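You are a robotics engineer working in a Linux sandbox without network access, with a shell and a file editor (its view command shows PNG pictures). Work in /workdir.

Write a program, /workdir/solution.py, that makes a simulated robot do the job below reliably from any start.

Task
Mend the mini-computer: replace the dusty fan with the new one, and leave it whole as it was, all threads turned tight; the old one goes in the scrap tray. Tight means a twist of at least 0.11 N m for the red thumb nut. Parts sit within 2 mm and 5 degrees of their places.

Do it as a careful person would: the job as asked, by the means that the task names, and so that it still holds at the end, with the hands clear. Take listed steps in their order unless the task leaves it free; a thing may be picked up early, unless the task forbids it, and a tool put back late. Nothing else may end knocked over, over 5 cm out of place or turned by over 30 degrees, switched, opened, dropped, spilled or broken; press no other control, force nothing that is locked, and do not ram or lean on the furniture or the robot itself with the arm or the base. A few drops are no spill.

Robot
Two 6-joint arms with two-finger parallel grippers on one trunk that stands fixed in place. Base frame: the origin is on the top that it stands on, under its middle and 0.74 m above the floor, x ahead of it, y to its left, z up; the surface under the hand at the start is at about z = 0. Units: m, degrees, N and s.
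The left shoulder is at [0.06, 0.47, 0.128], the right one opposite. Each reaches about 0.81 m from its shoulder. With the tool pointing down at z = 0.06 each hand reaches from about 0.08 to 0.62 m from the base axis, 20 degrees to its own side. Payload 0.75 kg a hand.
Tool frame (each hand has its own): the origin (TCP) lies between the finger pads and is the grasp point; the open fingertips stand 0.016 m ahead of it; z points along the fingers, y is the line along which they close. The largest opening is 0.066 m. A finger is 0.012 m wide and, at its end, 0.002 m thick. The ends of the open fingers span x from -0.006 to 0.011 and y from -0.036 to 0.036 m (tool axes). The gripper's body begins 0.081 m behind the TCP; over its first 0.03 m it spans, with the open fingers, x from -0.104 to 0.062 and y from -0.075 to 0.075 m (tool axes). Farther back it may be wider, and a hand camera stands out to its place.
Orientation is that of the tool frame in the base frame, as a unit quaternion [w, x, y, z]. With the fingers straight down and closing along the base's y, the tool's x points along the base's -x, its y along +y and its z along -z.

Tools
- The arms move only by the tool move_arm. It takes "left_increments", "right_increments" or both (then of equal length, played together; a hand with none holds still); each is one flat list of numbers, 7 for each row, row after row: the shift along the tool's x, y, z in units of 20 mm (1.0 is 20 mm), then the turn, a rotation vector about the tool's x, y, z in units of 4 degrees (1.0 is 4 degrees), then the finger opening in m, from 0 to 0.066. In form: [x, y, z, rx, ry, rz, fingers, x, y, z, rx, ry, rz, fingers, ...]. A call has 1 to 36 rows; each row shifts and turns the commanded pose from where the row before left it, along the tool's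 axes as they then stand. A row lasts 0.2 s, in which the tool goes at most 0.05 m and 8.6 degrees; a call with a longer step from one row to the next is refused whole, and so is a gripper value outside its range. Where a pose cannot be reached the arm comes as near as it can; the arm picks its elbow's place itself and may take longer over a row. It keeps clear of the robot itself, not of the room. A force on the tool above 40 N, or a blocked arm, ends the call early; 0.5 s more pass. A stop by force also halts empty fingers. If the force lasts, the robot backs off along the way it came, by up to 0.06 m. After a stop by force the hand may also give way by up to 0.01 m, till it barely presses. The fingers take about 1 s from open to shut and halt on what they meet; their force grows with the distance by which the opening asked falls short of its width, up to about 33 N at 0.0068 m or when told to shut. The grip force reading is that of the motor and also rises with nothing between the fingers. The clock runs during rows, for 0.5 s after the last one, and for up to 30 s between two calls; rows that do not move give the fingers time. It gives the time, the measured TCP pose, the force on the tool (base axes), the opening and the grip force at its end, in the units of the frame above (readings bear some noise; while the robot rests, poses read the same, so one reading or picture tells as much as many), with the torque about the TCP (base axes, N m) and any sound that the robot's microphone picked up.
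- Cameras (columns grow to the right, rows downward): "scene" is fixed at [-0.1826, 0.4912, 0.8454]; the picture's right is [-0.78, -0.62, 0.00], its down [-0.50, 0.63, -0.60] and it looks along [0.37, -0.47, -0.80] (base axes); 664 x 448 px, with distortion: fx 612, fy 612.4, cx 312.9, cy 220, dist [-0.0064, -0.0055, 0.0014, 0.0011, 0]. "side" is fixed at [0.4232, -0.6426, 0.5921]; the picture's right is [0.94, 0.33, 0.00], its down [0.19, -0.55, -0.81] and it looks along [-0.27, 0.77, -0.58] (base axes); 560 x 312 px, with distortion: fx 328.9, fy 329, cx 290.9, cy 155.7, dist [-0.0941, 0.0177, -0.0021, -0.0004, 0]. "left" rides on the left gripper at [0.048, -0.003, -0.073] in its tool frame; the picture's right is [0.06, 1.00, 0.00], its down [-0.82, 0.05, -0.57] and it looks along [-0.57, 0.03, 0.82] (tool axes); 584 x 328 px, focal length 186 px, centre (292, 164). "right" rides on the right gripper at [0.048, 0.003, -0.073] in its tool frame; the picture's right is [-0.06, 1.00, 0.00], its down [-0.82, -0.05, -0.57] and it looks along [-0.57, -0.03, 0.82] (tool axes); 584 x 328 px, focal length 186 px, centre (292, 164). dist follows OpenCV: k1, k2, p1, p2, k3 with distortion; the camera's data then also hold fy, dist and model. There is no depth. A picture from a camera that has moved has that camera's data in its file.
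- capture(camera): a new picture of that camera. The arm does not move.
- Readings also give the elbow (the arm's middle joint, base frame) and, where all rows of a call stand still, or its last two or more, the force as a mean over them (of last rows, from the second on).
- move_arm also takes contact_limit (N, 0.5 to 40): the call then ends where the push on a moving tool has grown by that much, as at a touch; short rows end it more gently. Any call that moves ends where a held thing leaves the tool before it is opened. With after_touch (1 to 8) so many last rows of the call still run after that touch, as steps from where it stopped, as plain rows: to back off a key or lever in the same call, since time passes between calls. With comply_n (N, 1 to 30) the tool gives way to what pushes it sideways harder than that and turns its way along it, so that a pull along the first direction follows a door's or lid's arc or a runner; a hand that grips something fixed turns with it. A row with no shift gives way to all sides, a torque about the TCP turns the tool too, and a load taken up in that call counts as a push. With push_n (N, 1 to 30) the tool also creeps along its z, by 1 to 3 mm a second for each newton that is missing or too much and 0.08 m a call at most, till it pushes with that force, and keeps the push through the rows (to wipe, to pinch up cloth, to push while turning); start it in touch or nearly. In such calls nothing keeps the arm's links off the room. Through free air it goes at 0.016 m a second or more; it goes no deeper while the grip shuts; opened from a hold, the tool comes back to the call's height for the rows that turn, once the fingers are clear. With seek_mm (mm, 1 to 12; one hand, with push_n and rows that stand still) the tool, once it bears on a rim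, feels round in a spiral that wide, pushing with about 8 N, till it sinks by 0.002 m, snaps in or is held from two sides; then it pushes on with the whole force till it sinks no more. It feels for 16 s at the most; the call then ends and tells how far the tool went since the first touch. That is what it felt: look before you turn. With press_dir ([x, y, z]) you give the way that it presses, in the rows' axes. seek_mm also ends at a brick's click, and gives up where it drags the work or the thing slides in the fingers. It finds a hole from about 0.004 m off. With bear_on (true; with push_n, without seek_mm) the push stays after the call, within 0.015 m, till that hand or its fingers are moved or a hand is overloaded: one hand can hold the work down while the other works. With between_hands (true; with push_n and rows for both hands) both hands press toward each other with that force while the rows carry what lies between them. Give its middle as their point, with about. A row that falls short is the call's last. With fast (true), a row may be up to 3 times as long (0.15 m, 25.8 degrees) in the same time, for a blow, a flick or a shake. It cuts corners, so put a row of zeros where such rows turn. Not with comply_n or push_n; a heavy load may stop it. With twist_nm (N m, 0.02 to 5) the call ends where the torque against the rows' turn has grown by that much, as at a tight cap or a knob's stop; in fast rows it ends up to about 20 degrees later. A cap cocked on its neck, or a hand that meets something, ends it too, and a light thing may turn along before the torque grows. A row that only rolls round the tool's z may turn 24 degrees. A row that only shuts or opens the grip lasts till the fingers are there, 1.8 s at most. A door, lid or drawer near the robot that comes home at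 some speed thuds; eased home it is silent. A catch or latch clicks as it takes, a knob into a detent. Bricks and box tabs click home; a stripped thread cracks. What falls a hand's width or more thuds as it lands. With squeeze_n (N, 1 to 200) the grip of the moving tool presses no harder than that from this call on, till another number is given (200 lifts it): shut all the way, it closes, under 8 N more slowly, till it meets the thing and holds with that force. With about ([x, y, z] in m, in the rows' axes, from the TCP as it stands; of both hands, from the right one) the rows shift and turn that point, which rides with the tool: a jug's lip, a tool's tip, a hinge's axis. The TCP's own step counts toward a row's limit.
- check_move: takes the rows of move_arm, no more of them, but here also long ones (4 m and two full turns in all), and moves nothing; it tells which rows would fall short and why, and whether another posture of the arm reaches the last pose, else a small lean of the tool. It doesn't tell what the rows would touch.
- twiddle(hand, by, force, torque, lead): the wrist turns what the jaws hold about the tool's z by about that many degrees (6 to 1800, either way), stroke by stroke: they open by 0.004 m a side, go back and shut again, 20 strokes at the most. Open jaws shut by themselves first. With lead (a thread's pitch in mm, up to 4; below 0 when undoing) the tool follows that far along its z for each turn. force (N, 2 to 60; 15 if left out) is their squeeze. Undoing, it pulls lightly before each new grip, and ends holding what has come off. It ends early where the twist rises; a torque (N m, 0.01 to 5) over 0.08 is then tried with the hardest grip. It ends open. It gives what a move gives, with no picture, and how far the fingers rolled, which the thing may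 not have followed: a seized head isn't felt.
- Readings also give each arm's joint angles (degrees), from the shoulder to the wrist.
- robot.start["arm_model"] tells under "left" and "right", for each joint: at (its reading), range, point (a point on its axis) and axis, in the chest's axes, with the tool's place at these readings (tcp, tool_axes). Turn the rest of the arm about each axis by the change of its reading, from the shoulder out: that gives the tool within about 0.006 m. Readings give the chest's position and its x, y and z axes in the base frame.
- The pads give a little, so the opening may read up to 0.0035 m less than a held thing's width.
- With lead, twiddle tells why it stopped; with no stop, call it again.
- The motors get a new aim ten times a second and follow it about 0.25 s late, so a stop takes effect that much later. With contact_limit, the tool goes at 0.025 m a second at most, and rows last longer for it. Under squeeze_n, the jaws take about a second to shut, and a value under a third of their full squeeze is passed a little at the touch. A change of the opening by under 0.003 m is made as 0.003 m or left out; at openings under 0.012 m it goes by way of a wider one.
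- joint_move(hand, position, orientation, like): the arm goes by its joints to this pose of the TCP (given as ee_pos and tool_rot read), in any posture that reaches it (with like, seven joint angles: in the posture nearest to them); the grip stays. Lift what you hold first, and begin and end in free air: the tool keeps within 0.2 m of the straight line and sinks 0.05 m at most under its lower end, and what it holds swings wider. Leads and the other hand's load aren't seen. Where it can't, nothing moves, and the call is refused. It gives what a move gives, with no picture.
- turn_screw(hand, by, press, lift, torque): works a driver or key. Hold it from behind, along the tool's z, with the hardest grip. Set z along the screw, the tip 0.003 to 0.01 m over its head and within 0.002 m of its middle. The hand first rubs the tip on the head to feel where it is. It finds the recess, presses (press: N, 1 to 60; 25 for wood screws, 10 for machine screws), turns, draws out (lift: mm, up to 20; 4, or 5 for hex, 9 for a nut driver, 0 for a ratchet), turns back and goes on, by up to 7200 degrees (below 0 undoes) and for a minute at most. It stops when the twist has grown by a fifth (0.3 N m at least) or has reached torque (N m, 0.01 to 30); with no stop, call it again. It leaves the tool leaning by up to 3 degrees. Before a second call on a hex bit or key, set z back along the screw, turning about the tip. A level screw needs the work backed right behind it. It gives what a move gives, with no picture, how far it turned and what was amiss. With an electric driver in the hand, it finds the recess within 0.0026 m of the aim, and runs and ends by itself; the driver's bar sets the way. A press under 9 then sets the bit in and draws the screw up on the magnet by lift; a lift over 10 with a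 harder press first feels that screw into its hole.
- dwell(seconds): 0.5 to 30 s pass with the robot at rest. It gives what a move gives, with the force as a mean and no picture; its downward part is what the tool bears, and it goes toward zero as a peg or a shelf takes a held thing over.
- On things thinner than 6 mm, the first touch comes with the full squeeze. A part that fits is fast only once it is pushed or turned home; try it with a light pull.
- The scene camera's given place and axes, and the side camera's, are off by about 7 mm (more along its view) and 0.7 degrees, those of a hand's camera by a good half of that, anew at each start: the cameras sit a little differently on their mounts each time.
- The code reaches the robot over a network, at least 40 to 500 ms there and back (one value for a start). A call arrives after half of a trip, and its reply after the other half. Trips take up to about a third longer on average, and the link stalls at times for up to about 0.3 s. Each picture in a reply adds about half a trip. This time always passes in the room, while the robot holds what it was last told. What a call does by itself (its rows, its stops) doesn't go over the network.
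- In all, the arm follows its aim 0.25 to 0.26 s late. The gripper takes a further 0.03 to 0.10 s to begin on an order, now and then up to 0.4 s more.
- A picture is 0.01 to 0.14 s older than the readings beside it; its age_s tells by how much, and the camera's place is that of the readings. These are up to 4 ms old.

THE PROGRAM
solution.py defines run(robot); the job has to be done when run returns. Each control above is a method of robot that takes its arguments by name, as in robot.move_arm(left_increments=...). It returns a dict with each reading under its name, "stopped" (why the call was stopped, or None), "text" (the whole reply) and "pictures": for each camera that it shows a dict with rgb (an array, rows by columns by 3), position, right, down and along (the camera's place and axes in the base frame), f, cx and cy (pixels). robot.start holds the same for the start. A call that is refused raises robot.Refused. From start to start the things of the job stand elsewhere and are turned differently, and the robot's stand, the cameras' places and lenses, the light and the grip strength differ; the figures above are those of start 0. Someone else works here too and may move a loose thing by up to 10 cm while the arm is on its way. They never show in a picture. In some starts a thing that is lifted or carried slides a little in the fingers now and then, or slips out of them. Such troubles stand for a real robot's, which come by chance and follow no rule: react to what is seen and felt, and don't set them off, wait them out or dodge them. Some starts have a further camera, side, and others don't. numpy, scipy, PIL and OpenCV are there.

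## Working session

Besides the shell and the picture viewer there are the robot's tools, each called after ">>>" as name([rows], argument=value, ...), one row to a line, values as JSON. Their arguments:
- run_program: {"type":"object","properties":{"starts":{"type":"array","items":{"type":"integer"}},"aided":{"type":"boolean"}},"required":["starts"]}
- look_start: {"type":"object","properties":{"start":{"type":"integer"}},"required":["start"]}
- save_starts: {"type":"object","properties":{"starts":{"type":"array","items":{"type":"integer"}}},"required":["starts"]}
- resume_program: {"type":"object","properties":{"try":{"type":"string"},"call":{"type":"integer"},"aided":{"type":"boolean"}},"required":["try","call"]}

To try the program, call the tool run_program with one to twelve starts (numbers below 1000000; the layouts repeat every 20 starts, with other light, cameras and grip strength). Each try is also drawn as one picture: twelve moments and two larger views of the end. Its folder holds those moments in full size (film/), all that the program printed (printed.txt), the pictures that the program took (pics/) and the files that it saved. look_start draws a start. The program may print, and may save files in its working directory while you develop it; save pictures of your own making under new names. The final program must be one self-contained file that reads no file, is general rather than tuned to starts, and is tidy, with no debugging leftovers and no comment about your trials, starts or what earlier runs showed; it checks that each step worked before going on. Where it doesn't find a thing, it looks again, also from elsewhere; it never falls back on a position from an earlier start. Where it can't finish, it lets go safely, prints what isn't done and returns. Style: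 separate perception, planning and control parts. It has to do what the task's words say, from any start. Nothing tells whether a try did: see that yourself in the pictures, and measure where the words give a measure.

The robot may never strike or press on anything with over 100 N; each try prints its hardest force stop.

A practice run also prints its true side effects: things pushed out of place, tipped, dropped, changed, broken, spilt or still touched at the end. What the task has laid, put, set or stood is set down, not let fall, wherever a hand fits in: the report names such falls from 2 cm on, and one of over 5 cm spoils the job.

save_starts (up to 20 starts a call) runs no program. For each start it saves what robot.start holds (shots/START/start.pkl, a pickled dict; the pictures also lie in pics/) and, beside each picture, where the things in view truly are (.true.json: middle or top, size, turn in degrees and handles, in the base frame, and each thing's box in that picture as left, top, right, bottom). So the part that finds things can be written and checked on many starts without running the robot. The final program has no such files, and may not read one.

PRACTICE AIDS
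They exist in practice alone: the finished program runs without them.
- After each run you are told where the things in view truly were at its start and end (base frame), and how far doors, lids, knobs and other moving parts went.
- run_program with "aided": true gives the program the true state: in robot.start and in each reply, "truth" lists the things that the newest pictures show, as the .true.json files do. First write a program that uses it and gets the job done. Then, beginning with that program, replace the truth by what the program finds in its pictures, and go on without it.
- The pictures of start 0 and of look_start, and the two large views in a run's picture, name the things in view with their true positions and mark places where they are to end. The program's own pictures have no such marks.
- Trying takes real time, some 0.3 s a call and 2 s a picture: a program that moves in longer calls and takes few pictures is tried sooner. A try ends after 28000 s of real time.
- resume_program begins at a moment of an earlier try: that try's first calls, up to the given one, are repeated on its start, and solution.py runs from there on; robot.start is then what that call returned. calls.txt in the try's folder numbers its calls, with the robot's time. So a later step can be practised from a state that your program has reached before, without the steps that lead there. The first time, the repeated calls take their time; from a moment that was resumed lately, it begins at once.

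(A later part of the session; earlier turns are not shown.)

```bash
cd /workdir; ls; ls src dev runs; cat src/a_geometry.py
```

```text
dev
pics
runs
shots
solution.py
src
start0
dev:
arm.py
base.pkl
build.sh
e1.py
e2.py
e3.py
e4.py
e5.py
e6.py
e7.py
e8.py
ex_lib.py
fing.pkl
kin.pkl
kin.py
lg.py
mont.py
nl.py
t1.py
t10.py
t11.py
t12.py
t13.py
t14.py
t15.py
t16.py
t17.py
t18.py
t19.py
t2.py
t20.py
t3.py
t4.py
t5.py
t6.py
t6b.py
t7.py
t8.py
t9.py
vis.py

runs:
002_start0
003_start0
003_start1
003_start3
003_start7
003_start8
004_start0
004_start8
005_start0
006_start0
007_start0
007_start1
007_start8
008_start0
008_start8
009_start0
010_start0
011_start0

src:
a_geometry.py
b_perception.py
c_planning.py
"""Mend the mini-computer: nut off, lid off, dusty fan to the scrap tray, new fan in, lid on, nut tight.

Parts of this file: geometry, perception, planning, control, and the job that ties them together.
Lengths are in metres. Angles are in degrees, except joint angles, which are in radians.
"""
import copy
import math
from collections import namedtuple

import cv2
import numpy as np
from scipy.spatial.transform import Rotation

MM = 0.001

# ---------------------------------------------------------------------------------------------------------------------
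# Geometry
# ---------------------------------------------------------------------------------------------------------------------

X, Y, Z = np.eye(3)


def pose(rotation=None, position=(0, 0, 0)):
    result = np.eye(4)
    if rotation is not None:
        result[:3, :3] = rotation
    result[:3, 3] = position
    return result


def rotation_by(vector):
    """The rotation matrix of a rotation vector in radians."""
    return cv2.Rodrigues(np.asarray(vector, float))[0]


def rotation_vector(frame):
    return Rotation.from_matrix(frame[:3, :3]).as_rotvec()


def nearest_rotation(axes):
    left, _, right = np.linalg.svd(np.array(axes, float).T)
    return left @ right


def level(x=0.0, y=0.0, z=0.0, yaw=0.0):
    return pose(rotation_by(Z * math.radians(yaw)), (x, y, z))


def pointing_down(x=0.0, y=0.0, z=0.0, yaw=0.0):
    """A tool pose with the fingers straight down and the hand camera looking along the yaw."""
    return level(x, y, z, yaw) @ np.diag([-1.0, 1.0, -1.0, 1.0])


def inverse(frame):
    return pose(frame[:3, :3].T, -frame[:3, :3].T @ frame[:3, 3])


def carry(frame, points):
    return np.asarray(points, float) @ frame[:3, :3].T + frame[:3, 3]


def raised(frame, height):
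    return level(z=height) @ frame


def yaw_of(frame):
    return math.degrees(math.atan2(frame[1, 0], frame[0, 0]))


def tilt_of(frame):
    return math.degrees(math.acos(min(1.0, abs(frame[2, 2]))))


def levelled(frame, height):
    return level(frame[0, 3], frame[1, 3], height, yaw_of(frame))


def offset_between(goal, frame):
    """The shift and the turn (radians) that take a frame to its goal, as six numbers."""
    return np.r_[goal[:3, 3] - frame[:3, 3], rotation_vector(goal @ inverse(frame))]


def apart(first, second):
    """How far two frames lie apart, seen from above."""
    return float(np.linalg.norm((first - second)[:2, 3]))


def unit(vectors):
    return vectors / np.maximum(np.linalg.norm(vectors, axis=-1, keepdims=True), 1e-12)


def grid(*axes):
    return np.stack(np.meshgrid(*axes, indexing="ij"), -1).reshape(-1, len(axes))


def spread(half, step):
    count = int(half / step + 1e-6)
    return step * np.arange(-count, count + 1)


def ring(radius, count):
    angles = np.arange(count) * 2 * math.pi / count
    return radius * np.stack([np.cos(angles), np.sin(angles), 0 * angles], 1)
```

```bash
cd /workdir; cat src/b_perception.py
```

```text
# ---------------------------------------------------------------------------------------------------------------------
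# Perception: pictures
# ---------------------------------------------------------------------------------------------------------------------

# Tests on log(red / green), log(blue / green) and brightness.
COLOURS = {
    "table": lambda r, b, lit: (b - r > 0.17) & (b > -0.01) & (b < 0.3) & (r < -0.1) & (lit > 40),
    "grey": lambda r, b, lit: (abs(r) < 0.13) & (abs(b) < 0.13) & (lit > 45),
    "white": lambda r, b, lit: (abs(r) < 0.16) & (abs(b) < 0.2) & (lit > 135),
    "red": lambda r, b, lit: (r > 0.42) & (b > -0.25),
    "pink": lambda r, b, lit: (r > 0.12) & (r < 0.46) & (abs(b) < 0.16) & (lit > 70),
    "blue": lambda r, b, lit: (b > 0.3) & (r < 0.0),
    "green": lambda r, b, lit: (r < -0.07) & (b < -0.05),
    "tan": lambda r, b, lit: (r > 0.0) & (r < 0.35) & (b < -0.1),
}

# Weights on red, green, blue and colourfulness: what rises across an edge.
LIGHT = np.array([0.3, 0.55, 0.15, 0.0])
VIVID = np.array([0.3, 0.55, 0.15, 1.0])
WARM = np.array([1.0, 0.0, -0.5, 0.0])
COOL = np.array([-0.5, 0.0, 1.0, 0.0])
REDDISH = np.array([1.0, -1.0, 0.0, 0.0])
BLUISH = np.array([0.0, -1.0, 1.0, 0.0])
GREENISH = np.array([-1.0, 2.0, -1.0, 0.0])


class View:
    """A picture with its camera, and a mask of the pixels that the hand or its load hides."""

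    def __init__(self, picture):
        rgb = np.asarray(picture["rgb"], np.float32)
        self.image = np.dstack([rgb, rgb.max(2) - rgb.min(2)])
        self.hidden = np.zeros(rgb.shape[:2], np.uint8)
        self.focal = np.array([picture["f"], picture.get("fy", picture["f"])], float)
        self.centre = np.array([picture["cx"], picture["cy"]], float) - 0.5
        self.distortion = np.array(picture.get("dist", np.zeros(5)), float)
        self.camera = pose(nearest_rotation([picture["right"], picture["down"], picture["along"]]), picture["position"])

    def placed(self, camera):
        """The same picture with the camera given in another frame."""
        other = copy.copy(self)
        other.camera = camera
        return other

    def project(self, points):
        local = carry(inverse(self.camera), points)
        x, y = np.moveaxis(local[..., :2] / np.maximum(local[..., 2:], MM), -1, 0)
        if self.distortion.any():
            k1, k2, p1, p2, k3 = self.distortion
            r2 = np.minimum(x * x + y * y, 2.0)
            gain = 1 + r2 * (k1 + r2 * (k2 + r2 * k3))
            x, y = (x * gain + 2 * p1 * x * y + p2 * (r2 + 2 * x * x),
                    y * gain + 2 * p2 * x * y + p1 * (r2 + 2 * y * y))
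        return np.stack([x, y], -1) * self.focal + self.centre

    def sample(self, pixels, image=None):
        return cv2.remap(self.image if image is None else image, pixels.astype(np.float32), None, cv2.INTER_LINEAR,
                         borderMode=cv2.BORDER_REPLICATE)

    def shows(self, pixels):
        limit = np.array(self.hidden.shape[::-1]) - 3
        index = np.clip(pixels, 0, limit).round().astype(int)
        return ((pixels > 2) & (pixels < limit)).all(-1) & (self.hidden[index[..., 1], index[..., 0]] == 0)

    def hide(self, pixels, margin=2):
        outline = cv2.convexHull(np.clip(pixels, -5000, 5000).round().astype(np.int32))
        cv2.fillConvexPoly(self.hidden, outline, 1)
        cv2.polylines(self.hidden, [outline], True, 1, 2 * margin + 1)

    def colour_maps(self, xs, ys, height):
        """For a level grid of points: which of them show, and which have each colour."""
        pixels = self.project(grid(xs, ys, [height]).reshape(len(xs), len(ys), 3))
        rgb = self.sample(pixels, cv2.GaussianBlur(self.image, (0, 0), 0.6))
        red, green, blue = np.moveaxis(np.log(rgb[..., :3] + 8), -1, 0)
        shown = self.shows(pixels)
        return shown, {name: test(red - green, blue - green, rgb @ LIGHT) & shown for name, test in COLOURS.items()}


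# ---------------------------------------------------------------------------------------------------------------------
# Perception: what the things look like
# ---------------------------------------------------------------------------------------------------------------------

Edges = namedtuple("Edges", "point along rising facing weights fine")


def pick(edges, chosen):
    return Edges(*(column[chosen] for column in edges))


class Shape:
    """The look of a thing, built from millimetres; its origin lies under its middle.

    Coloured patches in its top plane say roughly where it is; its edges then give the exact pose.
    """

    def __init__(self, name, size, top, symmetry):
        self.name, self.size, self.top, self.symmetry = name, np.array(size) * MM, top * MM, symmetry
        self.rows, self.patches, self.blocks = [], [], []

    def edge(self, points, along, rising, weights, facing=(0, 0, 0), fine=False):
        """Edge points; the weighted colour rises toward `rising`, and they show from the `facing` side only."""
        count = len(points)
        columns = [np.broadcast_to(np.asarray(c, float), (count, np.shape(c)[-1]))
                   for c in (points * MM, along, rising, facing, weights)]
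        self.rows.append(columns + [np.full(count, fine)])

    def line(self, start, end, count, rising, weights, **how):
        start, end = np.array(start, float), np.array(end, float)
        self.edge(start + (np.arange(count)[:, None] + 0.5) / count * (end - start), unit(end - start), rising,
                  weights, **how)

    def rectangle(self, middle, half, count, weights, outward=1, facing=0, corner=4, fine=False):
        for normal in (X, Y, -X, -Y):
            along = np.cross(Z, normal)
            centre, reach = middle + normal * (abs(normal[:2]) @ half), along * (abs(along[:2]) @ half - corner)
            self.line(centre - reach, centre + reach, count, outward * normal, weights, facing=facing * normal,
                      fine=fine)

    def circle(self, middle, radius, count, weights, outward=1, facing=0, fine=False):
        normal = ring(1, count)
        self.edge(middle + radius * normal, np.cross(Z, normal), outward * normal, weights, facing * normal, fine)

    def patch(self, colours, points):
        self.patches.append((colours.split(), np.array(points, float)[:, :2] * MM))

    def block(self, low, high):
        """A part of the thing that hides the edges behind it."""
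        self.blocks.append((np.array(low) * MM, np.array(high) * MM))

    def corners(self, frame):
        return carry(frame, grid((-0.5, 0.5), (-0.5, 0.5), (0, 1)) * self.size)

    def edges_from(self, eye):
        edges = Edges(*map(np.concatenate, zip(*self.rows)))
        sight = edges.point - eye + 1e-9
        clear = (edges.facing * sight).sum(1) <= 0
        for low, high in self.blocks:
            first, second = (low - eye) / sight, (high - eye) / sight
            enter, leave = np.minimum(first, second).max(1), np.maximum(first, second).min(1)
            clear &= (enter > leave) | (enter > 0.995)
        return pick(edges, clear)


def border(half_x, half_y):
    """Points round a rectangle."""
    return np.vstack([grid((-half_x, half_x), spread(half_y, 10)), grid(spread(half_x, 10), (-half_y, half_y))])


def lid_shape(with_nut):
    shape = Shape("lid", (130, 116, 37), top=23, symmetry=360)
    shape.rectangle((0, 0, 23), (65, 58), 24, WARM, outward=-1, corner=5)
    for x, side in grid(np.arange(-52, 9, 5), (1, -1)):
        for way in (1, -1):
            shape.line((x + way, 29 * side, 23), (x + way, 49 * side, 23), 3, way * X, LIGHT, fine=True)
            shape.edge(np.array([[x, (39 + 11 * way) * side, 23]]), X, way * side * Y, LIGHT, fine=True)
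    shape.block((-58, -23, 23), (14, 23, 38))
    shape.patch("grey", np.vstack([border(60, 54), grid((22, 58), spread(50, 10))]))
    shape.patch("table", border(78, 71))
    if with_nut:
        shape.block((29, -11, 23), (51, 11, 40))
        shape.patch("red", ring(6, 8) + (40, 0, 0))
    else:
        shape.circle((40, 0, 23), 2.8, 12, LIGHT, fine=True)
    return shape


def case_shape():
    shape = Shape("open case", (130, 116, 30), top=12, symmetry=360)
    shape.rectangle((0, 0, 10.6), (60, 53), 20, VIVID, outward=-1, facing=-1)
    shape.rectangle((0, 0, 26), (65, 58), 20, COOL, facing=-1, corner=5)
    shape.rectangle((36, 34, 12.6), (15, 11), 8, BLUISH, outward=-1, corner=2, fine=True)
    shape.rectangle((38, -30, 12.6), (11, 15), 8, GREENISH, corner=2, fine=True)
    shape.block((-42, -26, 0), (10, 26, 36))
    for x, y in grid((-1, 1), (1,)):
        shape.block((62 * x - 2, -58, 0), (62 * x + 2, 58, 30))
        shape.block((-65, 55 * x - 2, 0), (65, 55 * x + 2, 30))
    shape.patch("green", np.vstack([grid(spread(25, 8) - 20, (-42, -34, 34, 42)), grid((20, 30, 50), (-5, 5, 14))]))
    shape.patch("blue table", grid((28, 36, 44), (30, 38)))
    shape.patch("grey", grid((34, 42), (-38, -30, -22)))
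    return shape


def fan_shape(name, hub, blades, hub_radius):
    shape = Shape(name, (50, 50, 12), top=12, symmetry=90)
    shape.rectangle((0, 0, 12), (25, 25), 14, VIVID, facing=-1)
    shape.rectangle((0, 0, 0), (25, 25), 14, VIVID, facing=1)
    shape.circle((0, 0, 11.8), hub_radius, 24, LIGHT, outward=-1)
    shape.circle((0, 0, 12), 23.3, 36, LIGHT, facing=-1, fine=True)
    for x, y in grid((-20, 20), (-20, 20)):
        shape.circle((x, y, 12), 1.8, 8, LIGHT, fine=True)
    shape.patch(hub, np.vstack([ring(2, 3), ring(6, 8)]))
    shape.patch(blades, ring(16, 20))
    shape.patch("table pink green red", ring(43, 28))
    return shape


def nut_shape():
    shape = Shape("thumb nut", (20, 20, 16), top=12, symmetry=0)
    shape.circle((0, 0, 16), 9.8, 48, REDDISH, outward=-1, facing=-1)
    shape.circle((0, 0, 0), 9.8, 24, REDDISH, outward=-1, facing=1)
    shape.circle((0, 0, 16), 2.1, 16, LIGHT, fine=True)
    shape.patch("red", np.vstack([ring(4, 6), ring(7, 10)]))
    shape.patch("table grey pink", ring(22, 20))
    shape.patch("table grey pink green", ring(40, 20))
    return shape


def tray_shape(name, size, colour, symmetry):
    shape = Shape(name, size, top=size[2] / 2, symmetry=symmetry)
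    half = np.array(size[:2]) / 2
    shape.rectangle((0, 0, size[2]), half, 20, REDDISH, outward=-1, facing=-1, corner=10)
    shape.rectangle((0, 0, 1), half, 20, REDDISH, outward=-1, facing=1, corner=10)
    shape.patch(colour, border(*(half - 10)))
    shape.patch(colour, border(*(half - 35)))
    shape.patch("table", border(*(half + 10)))
    return shape


CLOSED_LID, LID, CASE, NUT = lid_shape(with_nut=True), lid_shape(with_nut=False), case_shape(), nut_shape()
NEW_FAN = fan_shape("new fan", "white", "blue", 10.0)
OLD_FAN = fan_shape("dusty fan", "tan", "tan", 10.5)
SCRAP_TRAY = tray_shape("scrap tray", (140, 120, 28), "red", 180)
PARTS_TRAY = tray_shape("parts tray", (120, 120, 10), "pink", 90)

# One finger in tool axes, with the jaws shut: its sharp edges with the side of the background, and its two solid parts.
FINGER_EDGES = [((3.4, 0, 15.9), (-3.9, -0.3, 16.2), 6, Z), ((-2.6, -0.3, 12.8), (-24.3, -6.25, -47.4), 30, -X),
                ((8.6, -2.3, 14.8), (17.5, -22.3, -30.2), 30, X), ((10.1, -6.35, -43.2), (17.1, -7.1, -50.6), 12, -X),
                ((18.0, -7.6, -55.6), (7.6, -7.6, -55.6), 12, Z), ((19.2, -4.5, -39.0), (26.6, -10.45, -46.4), 10, X)]
FINGER_PARTS = [[(-33, -9, -70), (-3.8, 0, 16.4), (5.2, 0, 16.2), (8.3, -1.7, 16.2), (17.5, -22.3, -30.2),
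                 (0, -30, -60)],
                [(19.2, -4.5, -39), (26.6, -10.5, -46.4), (30, -45, -47), (-10, -45, -70), (-10, -9, -66)]]


def finger_shape(gap):
    shape = Shape("fingers", (0, 0, 0), top=0, symmetry=360)
    for side in (1, -1):
        for start, end, count, rising in FINGER_EDGES:
            start, end = (np.array([start, end]) - Y * gap / MM / 2) * (1, side, 1)
            shape.line(start, end, count, rising, LIGHT)
    return shape


# ---------------------------------------------------------------------------------------------------------------------
# Perception: finding things
# ---------------------------------------------------------------------------------------------------------------------

Sighting = namedtuple("Sighting", "frame share count")
Slack = namedtuple("Slack", "shift turn")
NOTHING = Sighting(None, 0.0, 0)


def visible_edges(view, shape, frame):
    return shape.edges_from(carry(inverse(frame), view.camera[:3, 3]))


def edge_pixels(view, edges, frame):
    """Where the edge points fall in the picture, and their normals toward the rising side."""
    pixels = view.project(carry(frame, edges.point))
    along = unit(view.project(carry(frame, edges.point + 1e-4 * edges.along)) - pixels)
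    normals = along[:, ::-1] * (-1, 1)
    rising = view.project(carry(frame, edges.point + 1e-4 * edges.rising)) - pixels
    return pixels, normals * np.where((rising * normals).sum(1) < 0, -1, 1)[:, None]


def nearest_steps(view, pixels, normals, weights, reach):
    """The strongest rise of colour within some pixels along each normal: its place, and whether there is one."""
    steps = spread(reach + 1.0, 0.5)
    line = pixels[:, None] + steps[None, :, None] * normals[:, None]
    sideways = (normals[:, ::-1] * (-0.7, 0.7))[:, None]
    profile = np.einsum("nmc,nc->nm", sum(view.sample(line + k * sideways) for k in (-1, 0, 1)) / 3, weights)
    slope = profile[:, 2:] - profile[:, :-2]
    slope = (slope[:, :-2] + 2 * slope[:, 1:-1] + slope[:, 2:]) / 4
    before, here, after, steps = slope[:, :-2], slope[:, 1:-1], slope[:, 2:], steps[3:-3]
    merit = np.where((here >= before) & (here > after), here, 0) * np.exp(-0.5 * (steps / reach) ** 2)
    best = np.arange(len(pixels)), merit.argmax(1)
    bend = np.minimum(before[best] - 2 * here[best] + after[best], -1e-6)
    offsets = steps[best[1]] + 0.25 * np.clip((before[best] - after[best]) / bend, -1, 1)
    return pixels + offsets[:, None] * normals, merit[best] > 4


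def fit_edges(view, shape, prior, slack, start=None, reaches=(5, 3, 2, 1.5), pivot=None):
    """Move a shape, within some slack of its prior pose, till its edges lie on those of the picture."""
    pivot = carry(prior, shape.top * Z) if pivot is None else pivot
    stiffness = np.diag(np.r_[np.broadcast_to(slack.shift, 3), np.radians(np.broadcast_to(slack.turn, 3))] ** -2.0)
    frame = prior if start is None else start
    change = frame @ inverse(prior)
    state = np.r_[carry(change, pivot) - pivot, rotation_vector(change)]
    for reach in reaches:
        edges = visible_edges(view, shape, frame)
        if reach > 3:
            edges = pick(edges, ~edges.fine)
        if len(edges.point) < 8:
            return NOTHING
        pixels, normals = edge_pixels(view, edges, frame)
        shown = view.shows(pixels)
        targets, found = nearest_steps(view, pixels, normals, edges.weights, reach)
        for step in range(5):
            points = carry(frame, edges.point)
            pixels = view.project(points)
            misses = ((targets - pixels) * normals).sum(1)
            slopes = np.stack([((view.project(points + d) - pixels) * normals).sum(1) for d in np.eye(3) * 1e-5], 1)
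            jacobian = np.c_[slopes, np.cross(points - pivot - state[:3], slopes)] * 1e5
            trust = 4 * (shown & found) / (1 + (misses / max(0.4, 0.5 * reach / (1 + step))) ** 2) ** 2
            state = state + np.linalg.solve(jacobian.T * trust @ jacobian + stiffness,
                                            jacobian.T @ (trust * misses) - stiffness @ state)
            turn = rotation_by(state[3:])
            frame = pose(turn, pivot + state[:3] - turn @ pivot) @ prior
    count = int((shown & found & (abs(misses) < 0.8)).sum())
    return Sighting(frame, count / max(shown.sum(), 0.4 * len(shown)), count)


def best_shift(view, shape, frame, shifts, blur):
    """Of many shifts of a shape, the one that puts its bold edges on the most contrast: (contrast, frame)."""
    edges = visible_edges(view, shape, frame)
    edges = pick(edges, ~edges.fine)
    edges = pick(edges, slice(None, None, 1 + len(edges.point) // 110))
    across = blur * edge_pixels(view, edges, frame)[1]
    image = cv2.GaussianBlur(view.image, (0, 0), 0.6 * blur)
    pixels = view.project(carry(frame, edges.point) + shifts[:, None])
    rises = np.einsum("snc,nc->sn", view.sample(pixels + across, image) - view.sample(pixels - across, image),
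                      edges.weights)
    scores = (np.tanh(rises / 25) * view.shows(pixels)).mean(1)
    return scores.max(), pose(None, shifts[scores.argmax()]) @ frame


def colour_candidates(view, shape, around, radius, least=0.45, most=3):
    """Level poses near a frame at which the shape's patches have their colours, as (merit, frame), best first."""
    cell = 2 * MM if shape.size[0] < 0.06 else 4 * MM
    rim = 1 + int(max(np.linalg.norm(points, axis=1).max() for _, points in shape.patches) / cell + 0.5)
    steps = spread(radius + rim * cell, cell)
    xs, ys = around[0, 3] + steps, around[1, 3] + steps
    shown, maps = view.colour_maps(xs, ys, around[2, 3] + shape.top)
    layers = [(sum(maps[name] for name in names) > 0) + np.float32(0.35) * ~shown for names, _ in shape.patches]
    yaws = np.arange(0, shape.symmetry, 7.5) if shape.size[0] > 0.06 else [0.0]
    merits = np.ones((len(yaws),) + shown.shape, np.float32)
    for merit, yaw in zip(merits, yaws):
        for layer, (_, points) in zip(layers, shape.patches):
            kernel = np.zeros((2 * rim + 1,) * 2, np.float32)
            np.add.at(kernel, tuple((points @ level(yaw=yaw)[:2, :2].T / cell).round().astype(int).T + rim), 1)
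            merit *= cv2.filter2D(layer, -1, kernel / len(points), borderType=cv2.BORDER_CONSTANT).clip(0)
    merits = merits ** (1 / len(layers)) * (np.hypot(*np.meshgrid(steps, steps)) <= radius)
    found = []
    while len(found) < most and merits.max() > least:
        k, i, j = np.unravel_index(merits.argmax(), merits.shape)
        found.append((float(merits[k, i, j]), level(xs[i], ys[j], around[2, 3], yaws[k])))
        alike = abs((np.array(yaws) - yaws[k] + 180) % 360 - 180) < 50
        merits[alike] *= np.hypot(*np.meshgrid(xs - xs[i], ys - ys[j], indexing="ij")) > shape.size[0] / 2
    return found


def fit_roughly_placed(view, shape, guess, slack):
    """The pose of a shape from a guess that may be off by a centimetre, and by any yaw for a fan."""
    turns = np.arange(0, 90, 6) if shape.size[0] < 0.06 and shape.symmetry else spread(8, 4) if shape.symmetry else [0]
    step, sight = shape.size[0] / 40 + MM, unit(guess[:3, 3] - view.camera[:3, 3])
    shifts = grid(spread(4 * step, step), spread(4 * step, step), [0])
    shifts = (shifts[:, None] + spread(0.016, 0.008)[:, None] * sight).reshape(-1, 3)
    ranked = sorted((best_shift(view, shape, guess @ level(yaw=turn), shifts, 2.5) for turn in turns),
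                    key=lambda entry: -entry[0])
    best = NOTHING
    for _, frame in ranked[:2]:
        rough = fit_edges(view, shape, frame, slack, reaches=(7, 5, 4)).frame
        for nudge in (0, -2.5 * MM, 2.5 * MM) if rough is not None else ():
            found = fit_edges(view, shape, frame, slack, rough @ level(x=nudge), (3, 2, 2, 1.5))
            best = found if found.count > best.count else best
    return best


def locate(view, shape, guess, slack, radius):
    """A shape's pose in a picture: where it is thought to be, else wherever it shows within the radius."""
    best = fit_edges(view, shape, guess, slack)
    if best.share < 0.85:
        for start in [guess] + [frame for _, frame in colour_candidates(view, shape, guess, radius)]:
            found = fit_roughly_placed(view, shape, start, slack)
            best = found if found.share > best.share else best
            if best.share > 0.85:
                break
    return best


def camera_mount(view, tool, gap):
    """Where a hand camera truly sits on its tool, from how the open fingers show in its picture."""
    own, fingers, nominal = view.placed(np.eye(4)), finger_shape(gap), inverse(view.camera) @ tool
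    shifts = grid(spread(9, 1.2), spread(11, 1.2), spread(16, 1.6)) * MM
    start = best_shift(own, fingers, nominal, shifts, 3)[1]
    found = fit_edges(own, fingers, nominal, Slack(5 * MM, 0.35), start, (6, 4, 3, 2, 2), pivot=np.zeros(3))
    return found._replace(frame=inverse(found.frame))


def hide_fingers(view, tool, gap):
    for side in (1, -1):
        for part in FINGER_PARTS:
            view.hide(view.project(carry(tool, (np.array(part) * MM - Y * gap / 2) * (1, side, 1))))
```

```bash
cd /workdir; cat src/c_planning.py; cat dev/arm.py; cat dev/nl.py
```

```text
# ---------------------------------------------------------------------------------------------------------------------
# Planning
# ---------------------------------------------------------------------------------------------------------------------

TURNING_JOINTS = [0, 1, 3, 4, 5, 6]
SHOULDER, ELBOW, WRIST, ROLL = 1, 2, [3, 4, 5], 5


class Linkage:
    """The kinematics of one arm, from the robot's own model of it."""

    def __init__(self, model, chest):
        self.home = np.radians(model["at"])[TURNING_JOINTS]
        self.limits = np.radians(model["range"])[TURNING_JOINTS]
        self.axes = unit(np.array(model["axis"])[TURNING_JOINTS]) @ chest[:3, :3].T
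        self.pivots = carry(chest, np.array(model["point"])[TURNING_JOINTS])
        self.home_tool = chest @ pose(nearest_rotation(model["tool_axes"]), model["tcp"])
        self.roll_sense = np.sign(self.axes[ROLL] @ self.home_tool[:3, 2])

    def tool_and_jacobian(self, joints):
        moved, axes, pivots = np.eye(4), [], []
        for axis, pivot, angle in zip(self.axes, self.pivots, joints - self.home):
            axes.append(moved[:3, :3] @ axis)
            pivots.append(carry(moved, pivot))
            turn = rotation_by(axis * angle)
            moved = moved @ pose(turn, pivot - turn @ pivot)
        tool = moved @ self.home_tool
        return tool, np.c_[np.cross(axes, tool[:3, 3] - pivots), axes].T

    def tool(self, joints):
        return self.tool_and_jacobian(joints)[0]

    def solve(self, goal, joints):
        for _ in range(30):
            tool, jacobian = self.tool_and_jacobian(joints)
            error = offset_between(goal, tool)
            if abs(error).max() < 1e-6:
                break
            step = np.linalg.solve(jacobian.T @ jacobian + 1e-7 * np.eye(6), jacobian.T @ error)
            joints = joints + step * min(1.0, 0.3 / abs(step).max())
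        return joints

    def bearing(self, frame):
        away = frame[:3, 3] - self.pivots[0]
        return math.degrees(math.atan2(away[1], away[0]))

    def posture(self, goal):
        """The joint angles, elbow up, that put the tool at a goal."""
        joints = np.radians([self.axes[0, 2] * self.bearing(goal), 20, 75, 0, 85, 0])
        joints[ROLL] = self.roll_sense * rotation_vector(inverse(self.tool(joints)) @ goal)[2]
        return (self.solve(goal, joints) + math.pi) % (2 * math.pi) - math.pi

    def upright(self, frame, height, roll=0.0):
        """The tool pointing down above a frame, with the wrist rolled by an angle about the tool's z."""
        return pointing_down(frame[0, 3], frame[1, 3], frame[2, 3] + height, self.bearing(frame) - roll)

    def ease(self, goal):
        """How comfortably a goal is reached, in degrees of spare joint travel; below zero it is out of reach."""
        joints = self.posture(goal)
        if abs(offset_between(goal, self.tool(joints))).max() > MM:
            return -90.0
        spare = np.degrees(np.minimum(joints - self.limits[:, 0], self.limits[:, 1] - joints))
        return float(min(spare[ELBOW] - 20, 3 * (spare.min() - 5), 50))


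class Bench:
    """A map of where the bare table has been seen."""

    CELL = 5 * MM
    XS, YS = np.arange(-0.2, 0.65, CELL), np.arange(-0.55, 0.55, CELL)
    TRUNK = 0.13

    def __init__(self):
        self.bare = np.zeros((len(self.XS), len(self.YS)), bool)

    def add(self, view):
        table = view.colour_maps(self.XS, self.YS, 0.0)[1]["table"].astype(np.uint8)
        table = cv2.morphologyEx(cv2.medianBlur(table, 3), cv2.MORPH_OPEN, np.ones((5, 5), np.uint8))
        self.bare |= table > 0

    def cells(self, points):
        index = ((points[:, :2] - (self.XS[0], self.YS[0])) / self.CELL).round().astype(np.int32)
        return index.clip(0, np.array(self.bare.shape) - 1)

    def depth_in_clutter(self, points):
        """How far the worst of some points lies from any bare table; large only behind tall things."""
        depth = cv2.distanceTransform((~self.bare).astype(np.uint8), cv2.DIST_L2, 5) * self.CELL
        return float(depth[tuple(self.cells(points).T)].max())

    def spots(self, radius, near, footprints):
        """Level frames where a thing of some radius can stand: roomy and close ones first."""
        free = np.pad(self.bare[1:-1, 1:-1], 1).astype(np.uint8)
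        for corners in footprints:
            cv2.fillConvexPoly(free, cv2.convexHull(self.cells(corners)[:, ::-1]), 0)
        room = cv2.distanceTransform(free, cv2.DIST_L2, 5)[::2, ::2].ravel() * self.CELL - radius
        places = grid(self.XS[::2], self.YS[::2])
        way = places - near[:2, 3]
        share = (-(way @ near[:2, 3]) / (way ** 2).sum(1).clip(1e-9)).clip(0, 1)
        past_trunk = np.linalg.norm(near[:2, 3] + share[:, None] * way, axis=1)
        usable = (room > 0) & (past_trunk > min(self.TRUNK, np.linalg.norm(near[:2, 3]) - 0.01))
        merit = np.minimum(room, 0.04) - 0.08 * np.linalg.norm(way, axis=1)
        return [level(*places[k]) for k in np.argsort(-merit) if usable[k]]


import pickle
LOG=[]; OUT=open('out.txt','w')
np.set_printoptions(precision=2, suppress=True, linewidth=220)
def log(*a): print(*a,file=OUT,flush=True)
OPEN=0.066
def down(x,y,z,yaw): return pose(rot_z(yaw)@np.diag([-1.,1,-1]),(x,y,z))
def d6(A,B): return np.r_[(A-B)[:3,3]*1000,np.degrees(rotvec(A@inv(B)))]
class Arm:
    PLAY=np.radians([0.15,1.6,0.45,0.06,0.06,0.06]); BOOST=np.radians([.04,.2,.1,.06,.06,.1])
    def __init__(s,robot,side):
        s.robot,s.side=robot,side; st=robot.start
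        s.chain=Chain(st['arm_model'][side],np.array(st['chest position'])) if 'arm_model' in st else None
        s.offset=np.zeros(6); s.cov=np.diag(np.radians([1.3,.6,.6,3,1.5,2.7])**2)
        s.read(st); s.cmd=s.q.copy(); s.up=s.PLAY/2; s.dn=s.PLAY/2; s.grip=OPEN; s.mount=None; s.calls=0
    def read(s,r):
        s.reply=r; s.reading=pose(q2R(r[s.side+'_tool_rot']),r[s.side+'_ee_pos'])
        s.q=s.chain.ik(s.reading,np.radians(r[s.side+'_joint angles'])[JOINTS]); s.gap=r[s.side+'_finger_gap']; s.force=np.array(r[s.side+'_contact_force'])
        s.tool=s.chain.fk(s.q+s.offset)
    def call(s,name,**kw):
        r=getattr(s.robot,name)(**kw); LOG.append((name,s.side,kw,{k:v for k,v in r.items()}))
        if 't' in r: s.read(r)
        return r
    def solve(s,T,roll=None):
        d=T[:3,3]-s.chain.point[0]; sg=s.chain.axis[0][2]
        q=np.radians([sg*math.degrees(math.atan2(d[1],d[0])),20,75,0,85,0])
        F=s.chain.fk(q); q[5]=rotvec(inv(F)@T)[2]*np.sign(s.chain.axis[5]@s.chain.home[:3,2])
        q=s.chain.ik(T,q)
        return q-s.offset
    def rows(s,c0,c1,grip,step):
        A,B=s.chain.fk(c0),s.chain.fk(c1)
        n=max(1,math.ceil(np.linalg.norm((A-B)[:3,3])/step),math.ceil(np.degrees(np.abs(c1-c0)[[0,5]].sum())/7),math.ceil(np.degrees(np.linalg.norm(rotvec(inv(A)@B)))/7))
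        out=[]; P=A
        for i in range(1,n+1):
            T=s.chain.fk(c0+(c1-c0)*i/n); T[:3,3]=A[:3,3]+(B-A)[:3,3]*i/n
            D=inv(P)@T; P=T
            out.append([*(D[:3,3]/.02),*(np.degrees(rotvec(D))/4),grip])
        return out
    def send(s,rows,**kw):
        for i in range(0,len(rows),36):
            r=s.call('move_arm',**{s.side+'_increments':[float(x) for row in rows[i:i+36] for x in row]},**kw)
            if r['stopped']: log('STOPPED',r['stopped']); break
        return r
    def drive(s,dc,step=.025,hold=2,**kw):
        q0=s.q.copy()
        r=s.send(s.rows(s.cmd,s.cmd+dc,s.grip,step)+[[0]*6+[s.grip]]*hold,**kw)
        s.cmd=s.cmd+dc; moved=s.q-q0; slack=dc-moved
        s.up=np.clip(s.up-slack,0,None); s.dn=np.clip(s.dn+slack,0,None)
        thr=np.radians(.12)
        fw=(moved>thr)&(dc>0); bw=(moved<-thr)&(dc<0)
        s.up[fw]=0; s.dn[bw]=0; s.dn[fw]=s.PLAY[fw]; s.up[bw]=s.PLAY[bw]
        s.up=np.minimum(s.up,s.PLAY); s.dn=np.minimum(s.dn,s.PLAY)
        return r
    def nudge(s,d,boost=0,**kw):
        tol=np.radians(.015)
        return s.drive(np.where(d>tol,d+s.up+boost,np.where(d<-tol,d-s.dn-boost,0)),**kw)
    def correction(s,d,tol):
        J=s.chain.fk(s.q+s.offset,True)[1]/np.array([tol[0],tol[0],tol[1],*np.radians([tol[2]]*3)])[:,None]
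        e=J@d
        for use in ([3,4,5],[0,3,4,5],[2,3,4,5],[0,2,3,4,5]):
            x=np.linalg.lstsq(J[:,use],e,rcond=None)[0]
            if np.linalg.norm(e-J[:,use]@x)<.7:
                d=np.zeros(6); d[use]=x; break
        return d
    def goto(s,T,tol=(.002,.003,1.),tries=4,verbose=False,**kw):
        goal=s.solve(T); boost=np.zeros(6)
        for i in range(tries):
            e=d6(T,s.tool)
            if np.hypot(*e[:2])<tol[0]*1000 and abs(e[2])<tol[1]*1000 and np.linalg.norm(e[3:])<tol[2]: break
            d=s.correction(goal-s.q,tol); q0=s.q.copy(); c0=s.cmd.copy()
            r=s.nudge(d,boost,**kw)
            stuck=(np.abs(d)>np.radians(.03))&((s.q-q0)*np.sign(d)<.3*np.abs(d))
            boost=np.where(stuck,boost+s.BOOST,0)
            if verbose: log('   want',np.degrees(d),'dc',np.degrees(s.cmd-c0),'got',np.degrees(s.q-q0),'err',d6(T,s.tool))
            if r['stopped']: break
        log(s.side,'goto',T[:3,3]*1000,'n',i,'err',d6(T,s.tool),'t',s.reply['t'])
    def fingers(s,g,hold=1,**kw):
        s.grip=g; r=s.send([[0]*6+[g]]*hold,**kw); log(s.side,'fingers',g,'gap',s.gap,r[s.side+'_finger_force']); return r
    def look(s):
        r=s.call('capture',camera=s.side); v=View(r['pictures'][s.side]); s.truth={t['name']:t for t in r.get('truth',[])}
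        if s.mount is None:
            s.mount,f=calibrate_mount(v,s.reading,s.gap); log('mount',f['share'],s.mount[:3,3]*1000)
        v.T=s.tool@s.mount; v.hidden=finger_mask(v,s.tool,s.gap); v.tool=s.tool.copy()
        LOG[-1][3]['view']=dict(T=v.T,tool=v.tool,gap=s.gap,mount=s.mount)
        return v
    def learn_level(s,T):
        """T: pose, as seen, of a thing that truly stands level on the table"""
        F,J=s.chain.fk(s.q+s.offset,True); r=T[:3,3]-F[:3,3]
        H=np.vstack([J[2]+r[1]*J[3]-r[0]*J[4],J[3],J[4]])
        z=np.r_[-T[2,3],np.cross(T[:3,2],[0,0,1])[:2]]
        P=s.cov+np.eye(6)*np.radians(.05)**2; K=P@H.T@np.linalg.inv(H@P@H.T+np.diag([.0005,.002,.002])**2)
        s.offset=s.offset+K@z; s.cov=(np.eye(6)-K@H)@P; s.tool=s.chain.fk(s.q+s.offset)
        return s.tool@inv(F)@T
def truth_pose(st,name):
    t=[t for t in st['truth'] if t['name']==name][0]; return level(*t['centre'][:2],0,t['yaw'])
def show(a,*names):
    for n in names:
        if n in a.truth: log('  truth',n,a.truth[n]['centre'],a.truth[n]['yaw'],a.truth[n]['tilt'])
def brief(r): return ' | '.join(l for l in r['text'].split('\n') if not l.startswith(('left_','right_','chest')))
def see_lid(a,T,wide=False):
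    v=a.look()
    f=find_lid(v,T,v.hidden,.04 if wide else .008); T=a.learn_level(f['T'])
    log('lid %.2f %d'%(f['share'],f['count']),T[:3,3]*1000,np.degrees(rotvec(T)),'off',np.degrees(a.offset)); return T
def roll_to(a,deg):
    dc=np.zeros(6); dc[5]=math.radians(deg)-a.q[5]
    n=max(1,math.ceil(abs(math.degrees(dc[5]))/22)); sg=np.sign(a.chain.axis[5]@a.chain.home[:3,2])
    a.send([[0,0,0,0,0,sg*math.degrees(dc[5])/n/4,a.grip]]*n+[[0]*6+[a.grip]]); a.cmd=a.cmd+dc
def twiddle(a,**kw):
    q0=a.q.copy(); r=a.call('twiddle',hand=a.side,**kw); a.cmd=a.cmd+a.q-q0; a.grip=a.gap if a.gap>.022 else .016
    return r
import pickle,json,glob,sys,time
exec(open('/workdir/src/a_geometry.py').read()+open('/workdir/src/b_perception.py').read()+open('/workdir/src/c_planning.py').read())
np.set_printoptions(precision=2, suppress=True, linewidth=200)
def truth(s):
    d={}
    for f in glob.glob('/workdir/shots/%d/pics/*.true.json'%s):
        for t in json.load(open(f))['things']: d[t['name']]=t
    return d
def start(s): return pickle.load(open('/workdir/shots/%d/start.pkl'%s,'rb'))
def q2R(q): return Rotation.from_quat([q[1], q[2], q[3], q[0]]).as_matrix()
def oldviews(run):
    out=[]
    for l in pickle.load(open('/workdir/runs/%s/log.pkl'%run,'rb')):
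        if l[0]=='capture' and 'view' in l[3]:
            v=View(l[3]['pictures'][l[1]]); d=l[3]['view']; v.camera=d['T']; v.tool=d['tool']; v.gap=d['gap']; v.mount=d['mount']; hide_fingers(v,v.tool,v.gap); v.truth={t['name']:t for t in l[3].get('truth',[])}; out.append(v)
    return out
def big(v,sc=3,mask=False):
    im=(255*(v.image[...,2::-1]/255)**.75)
    if mask: im[v.hidden>0]=im[v.hidden>0]*.7+(0,0,60)
    return cv2.resize(im.astype(np.uint8),None,fx=sc,fy=sc,interpolation=cv2.INTER_CUBIC)
def draw(v,shape,T,im=None,sc=3):
    if im is None: im=big(v,sc)
    E=visible_edges(v,shape,T); px,n=edge_pixels(v,E,T); t,f=nearest_steps(v,px,n,E.weights,1.5); good=f&(abs(((t-px)*n).sum(1))<.8); sh=v.shows(px)
    for u,g,s in zip((px+.5)*sc-.5,good,sh):
        if abs(u).max()<5000 and s: cv2.circle(im,tuple(np.round(u*8).astype(int)),9,(0,255,0) if g else (255,0,255),-1,cv2.LINE_AA,3)
    return im
def crop(im,v,P,r,size,sc=3):
    c=np.round(v.project(np.array(P,float))*sc).astype(int).clip(0,np.array(im.shape[1::-1])); r=int(r*sc)
    return cv2.resize(cv2.copyMakeBorder(im,r,r,r,r,0)[c[1]:c[1]+2*r,c[0]:c[0]+2*r],(size,size),interpolation=cv2.INTER_AREA)
def sheet(ims,n,path='/workdir/pics/z.png'):
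    ims=list(ims)
    while len(ims)%n: ims.append(ims[0]*0)
    cv2.imwrite(path,np.vstack([np.hstack(ims[i:i+n]) for i in range(0,len(ims),n)]))
def label(im,t): cv2.putText(im,t,(3,13),0,.45,(0,255,255),1,cv2.LINE_AA); return im
def fmt(T): return 'none' if T is None else '%s %s'%(T[:3,3]*1000,np.degrees(rotation_vector(T)))
```

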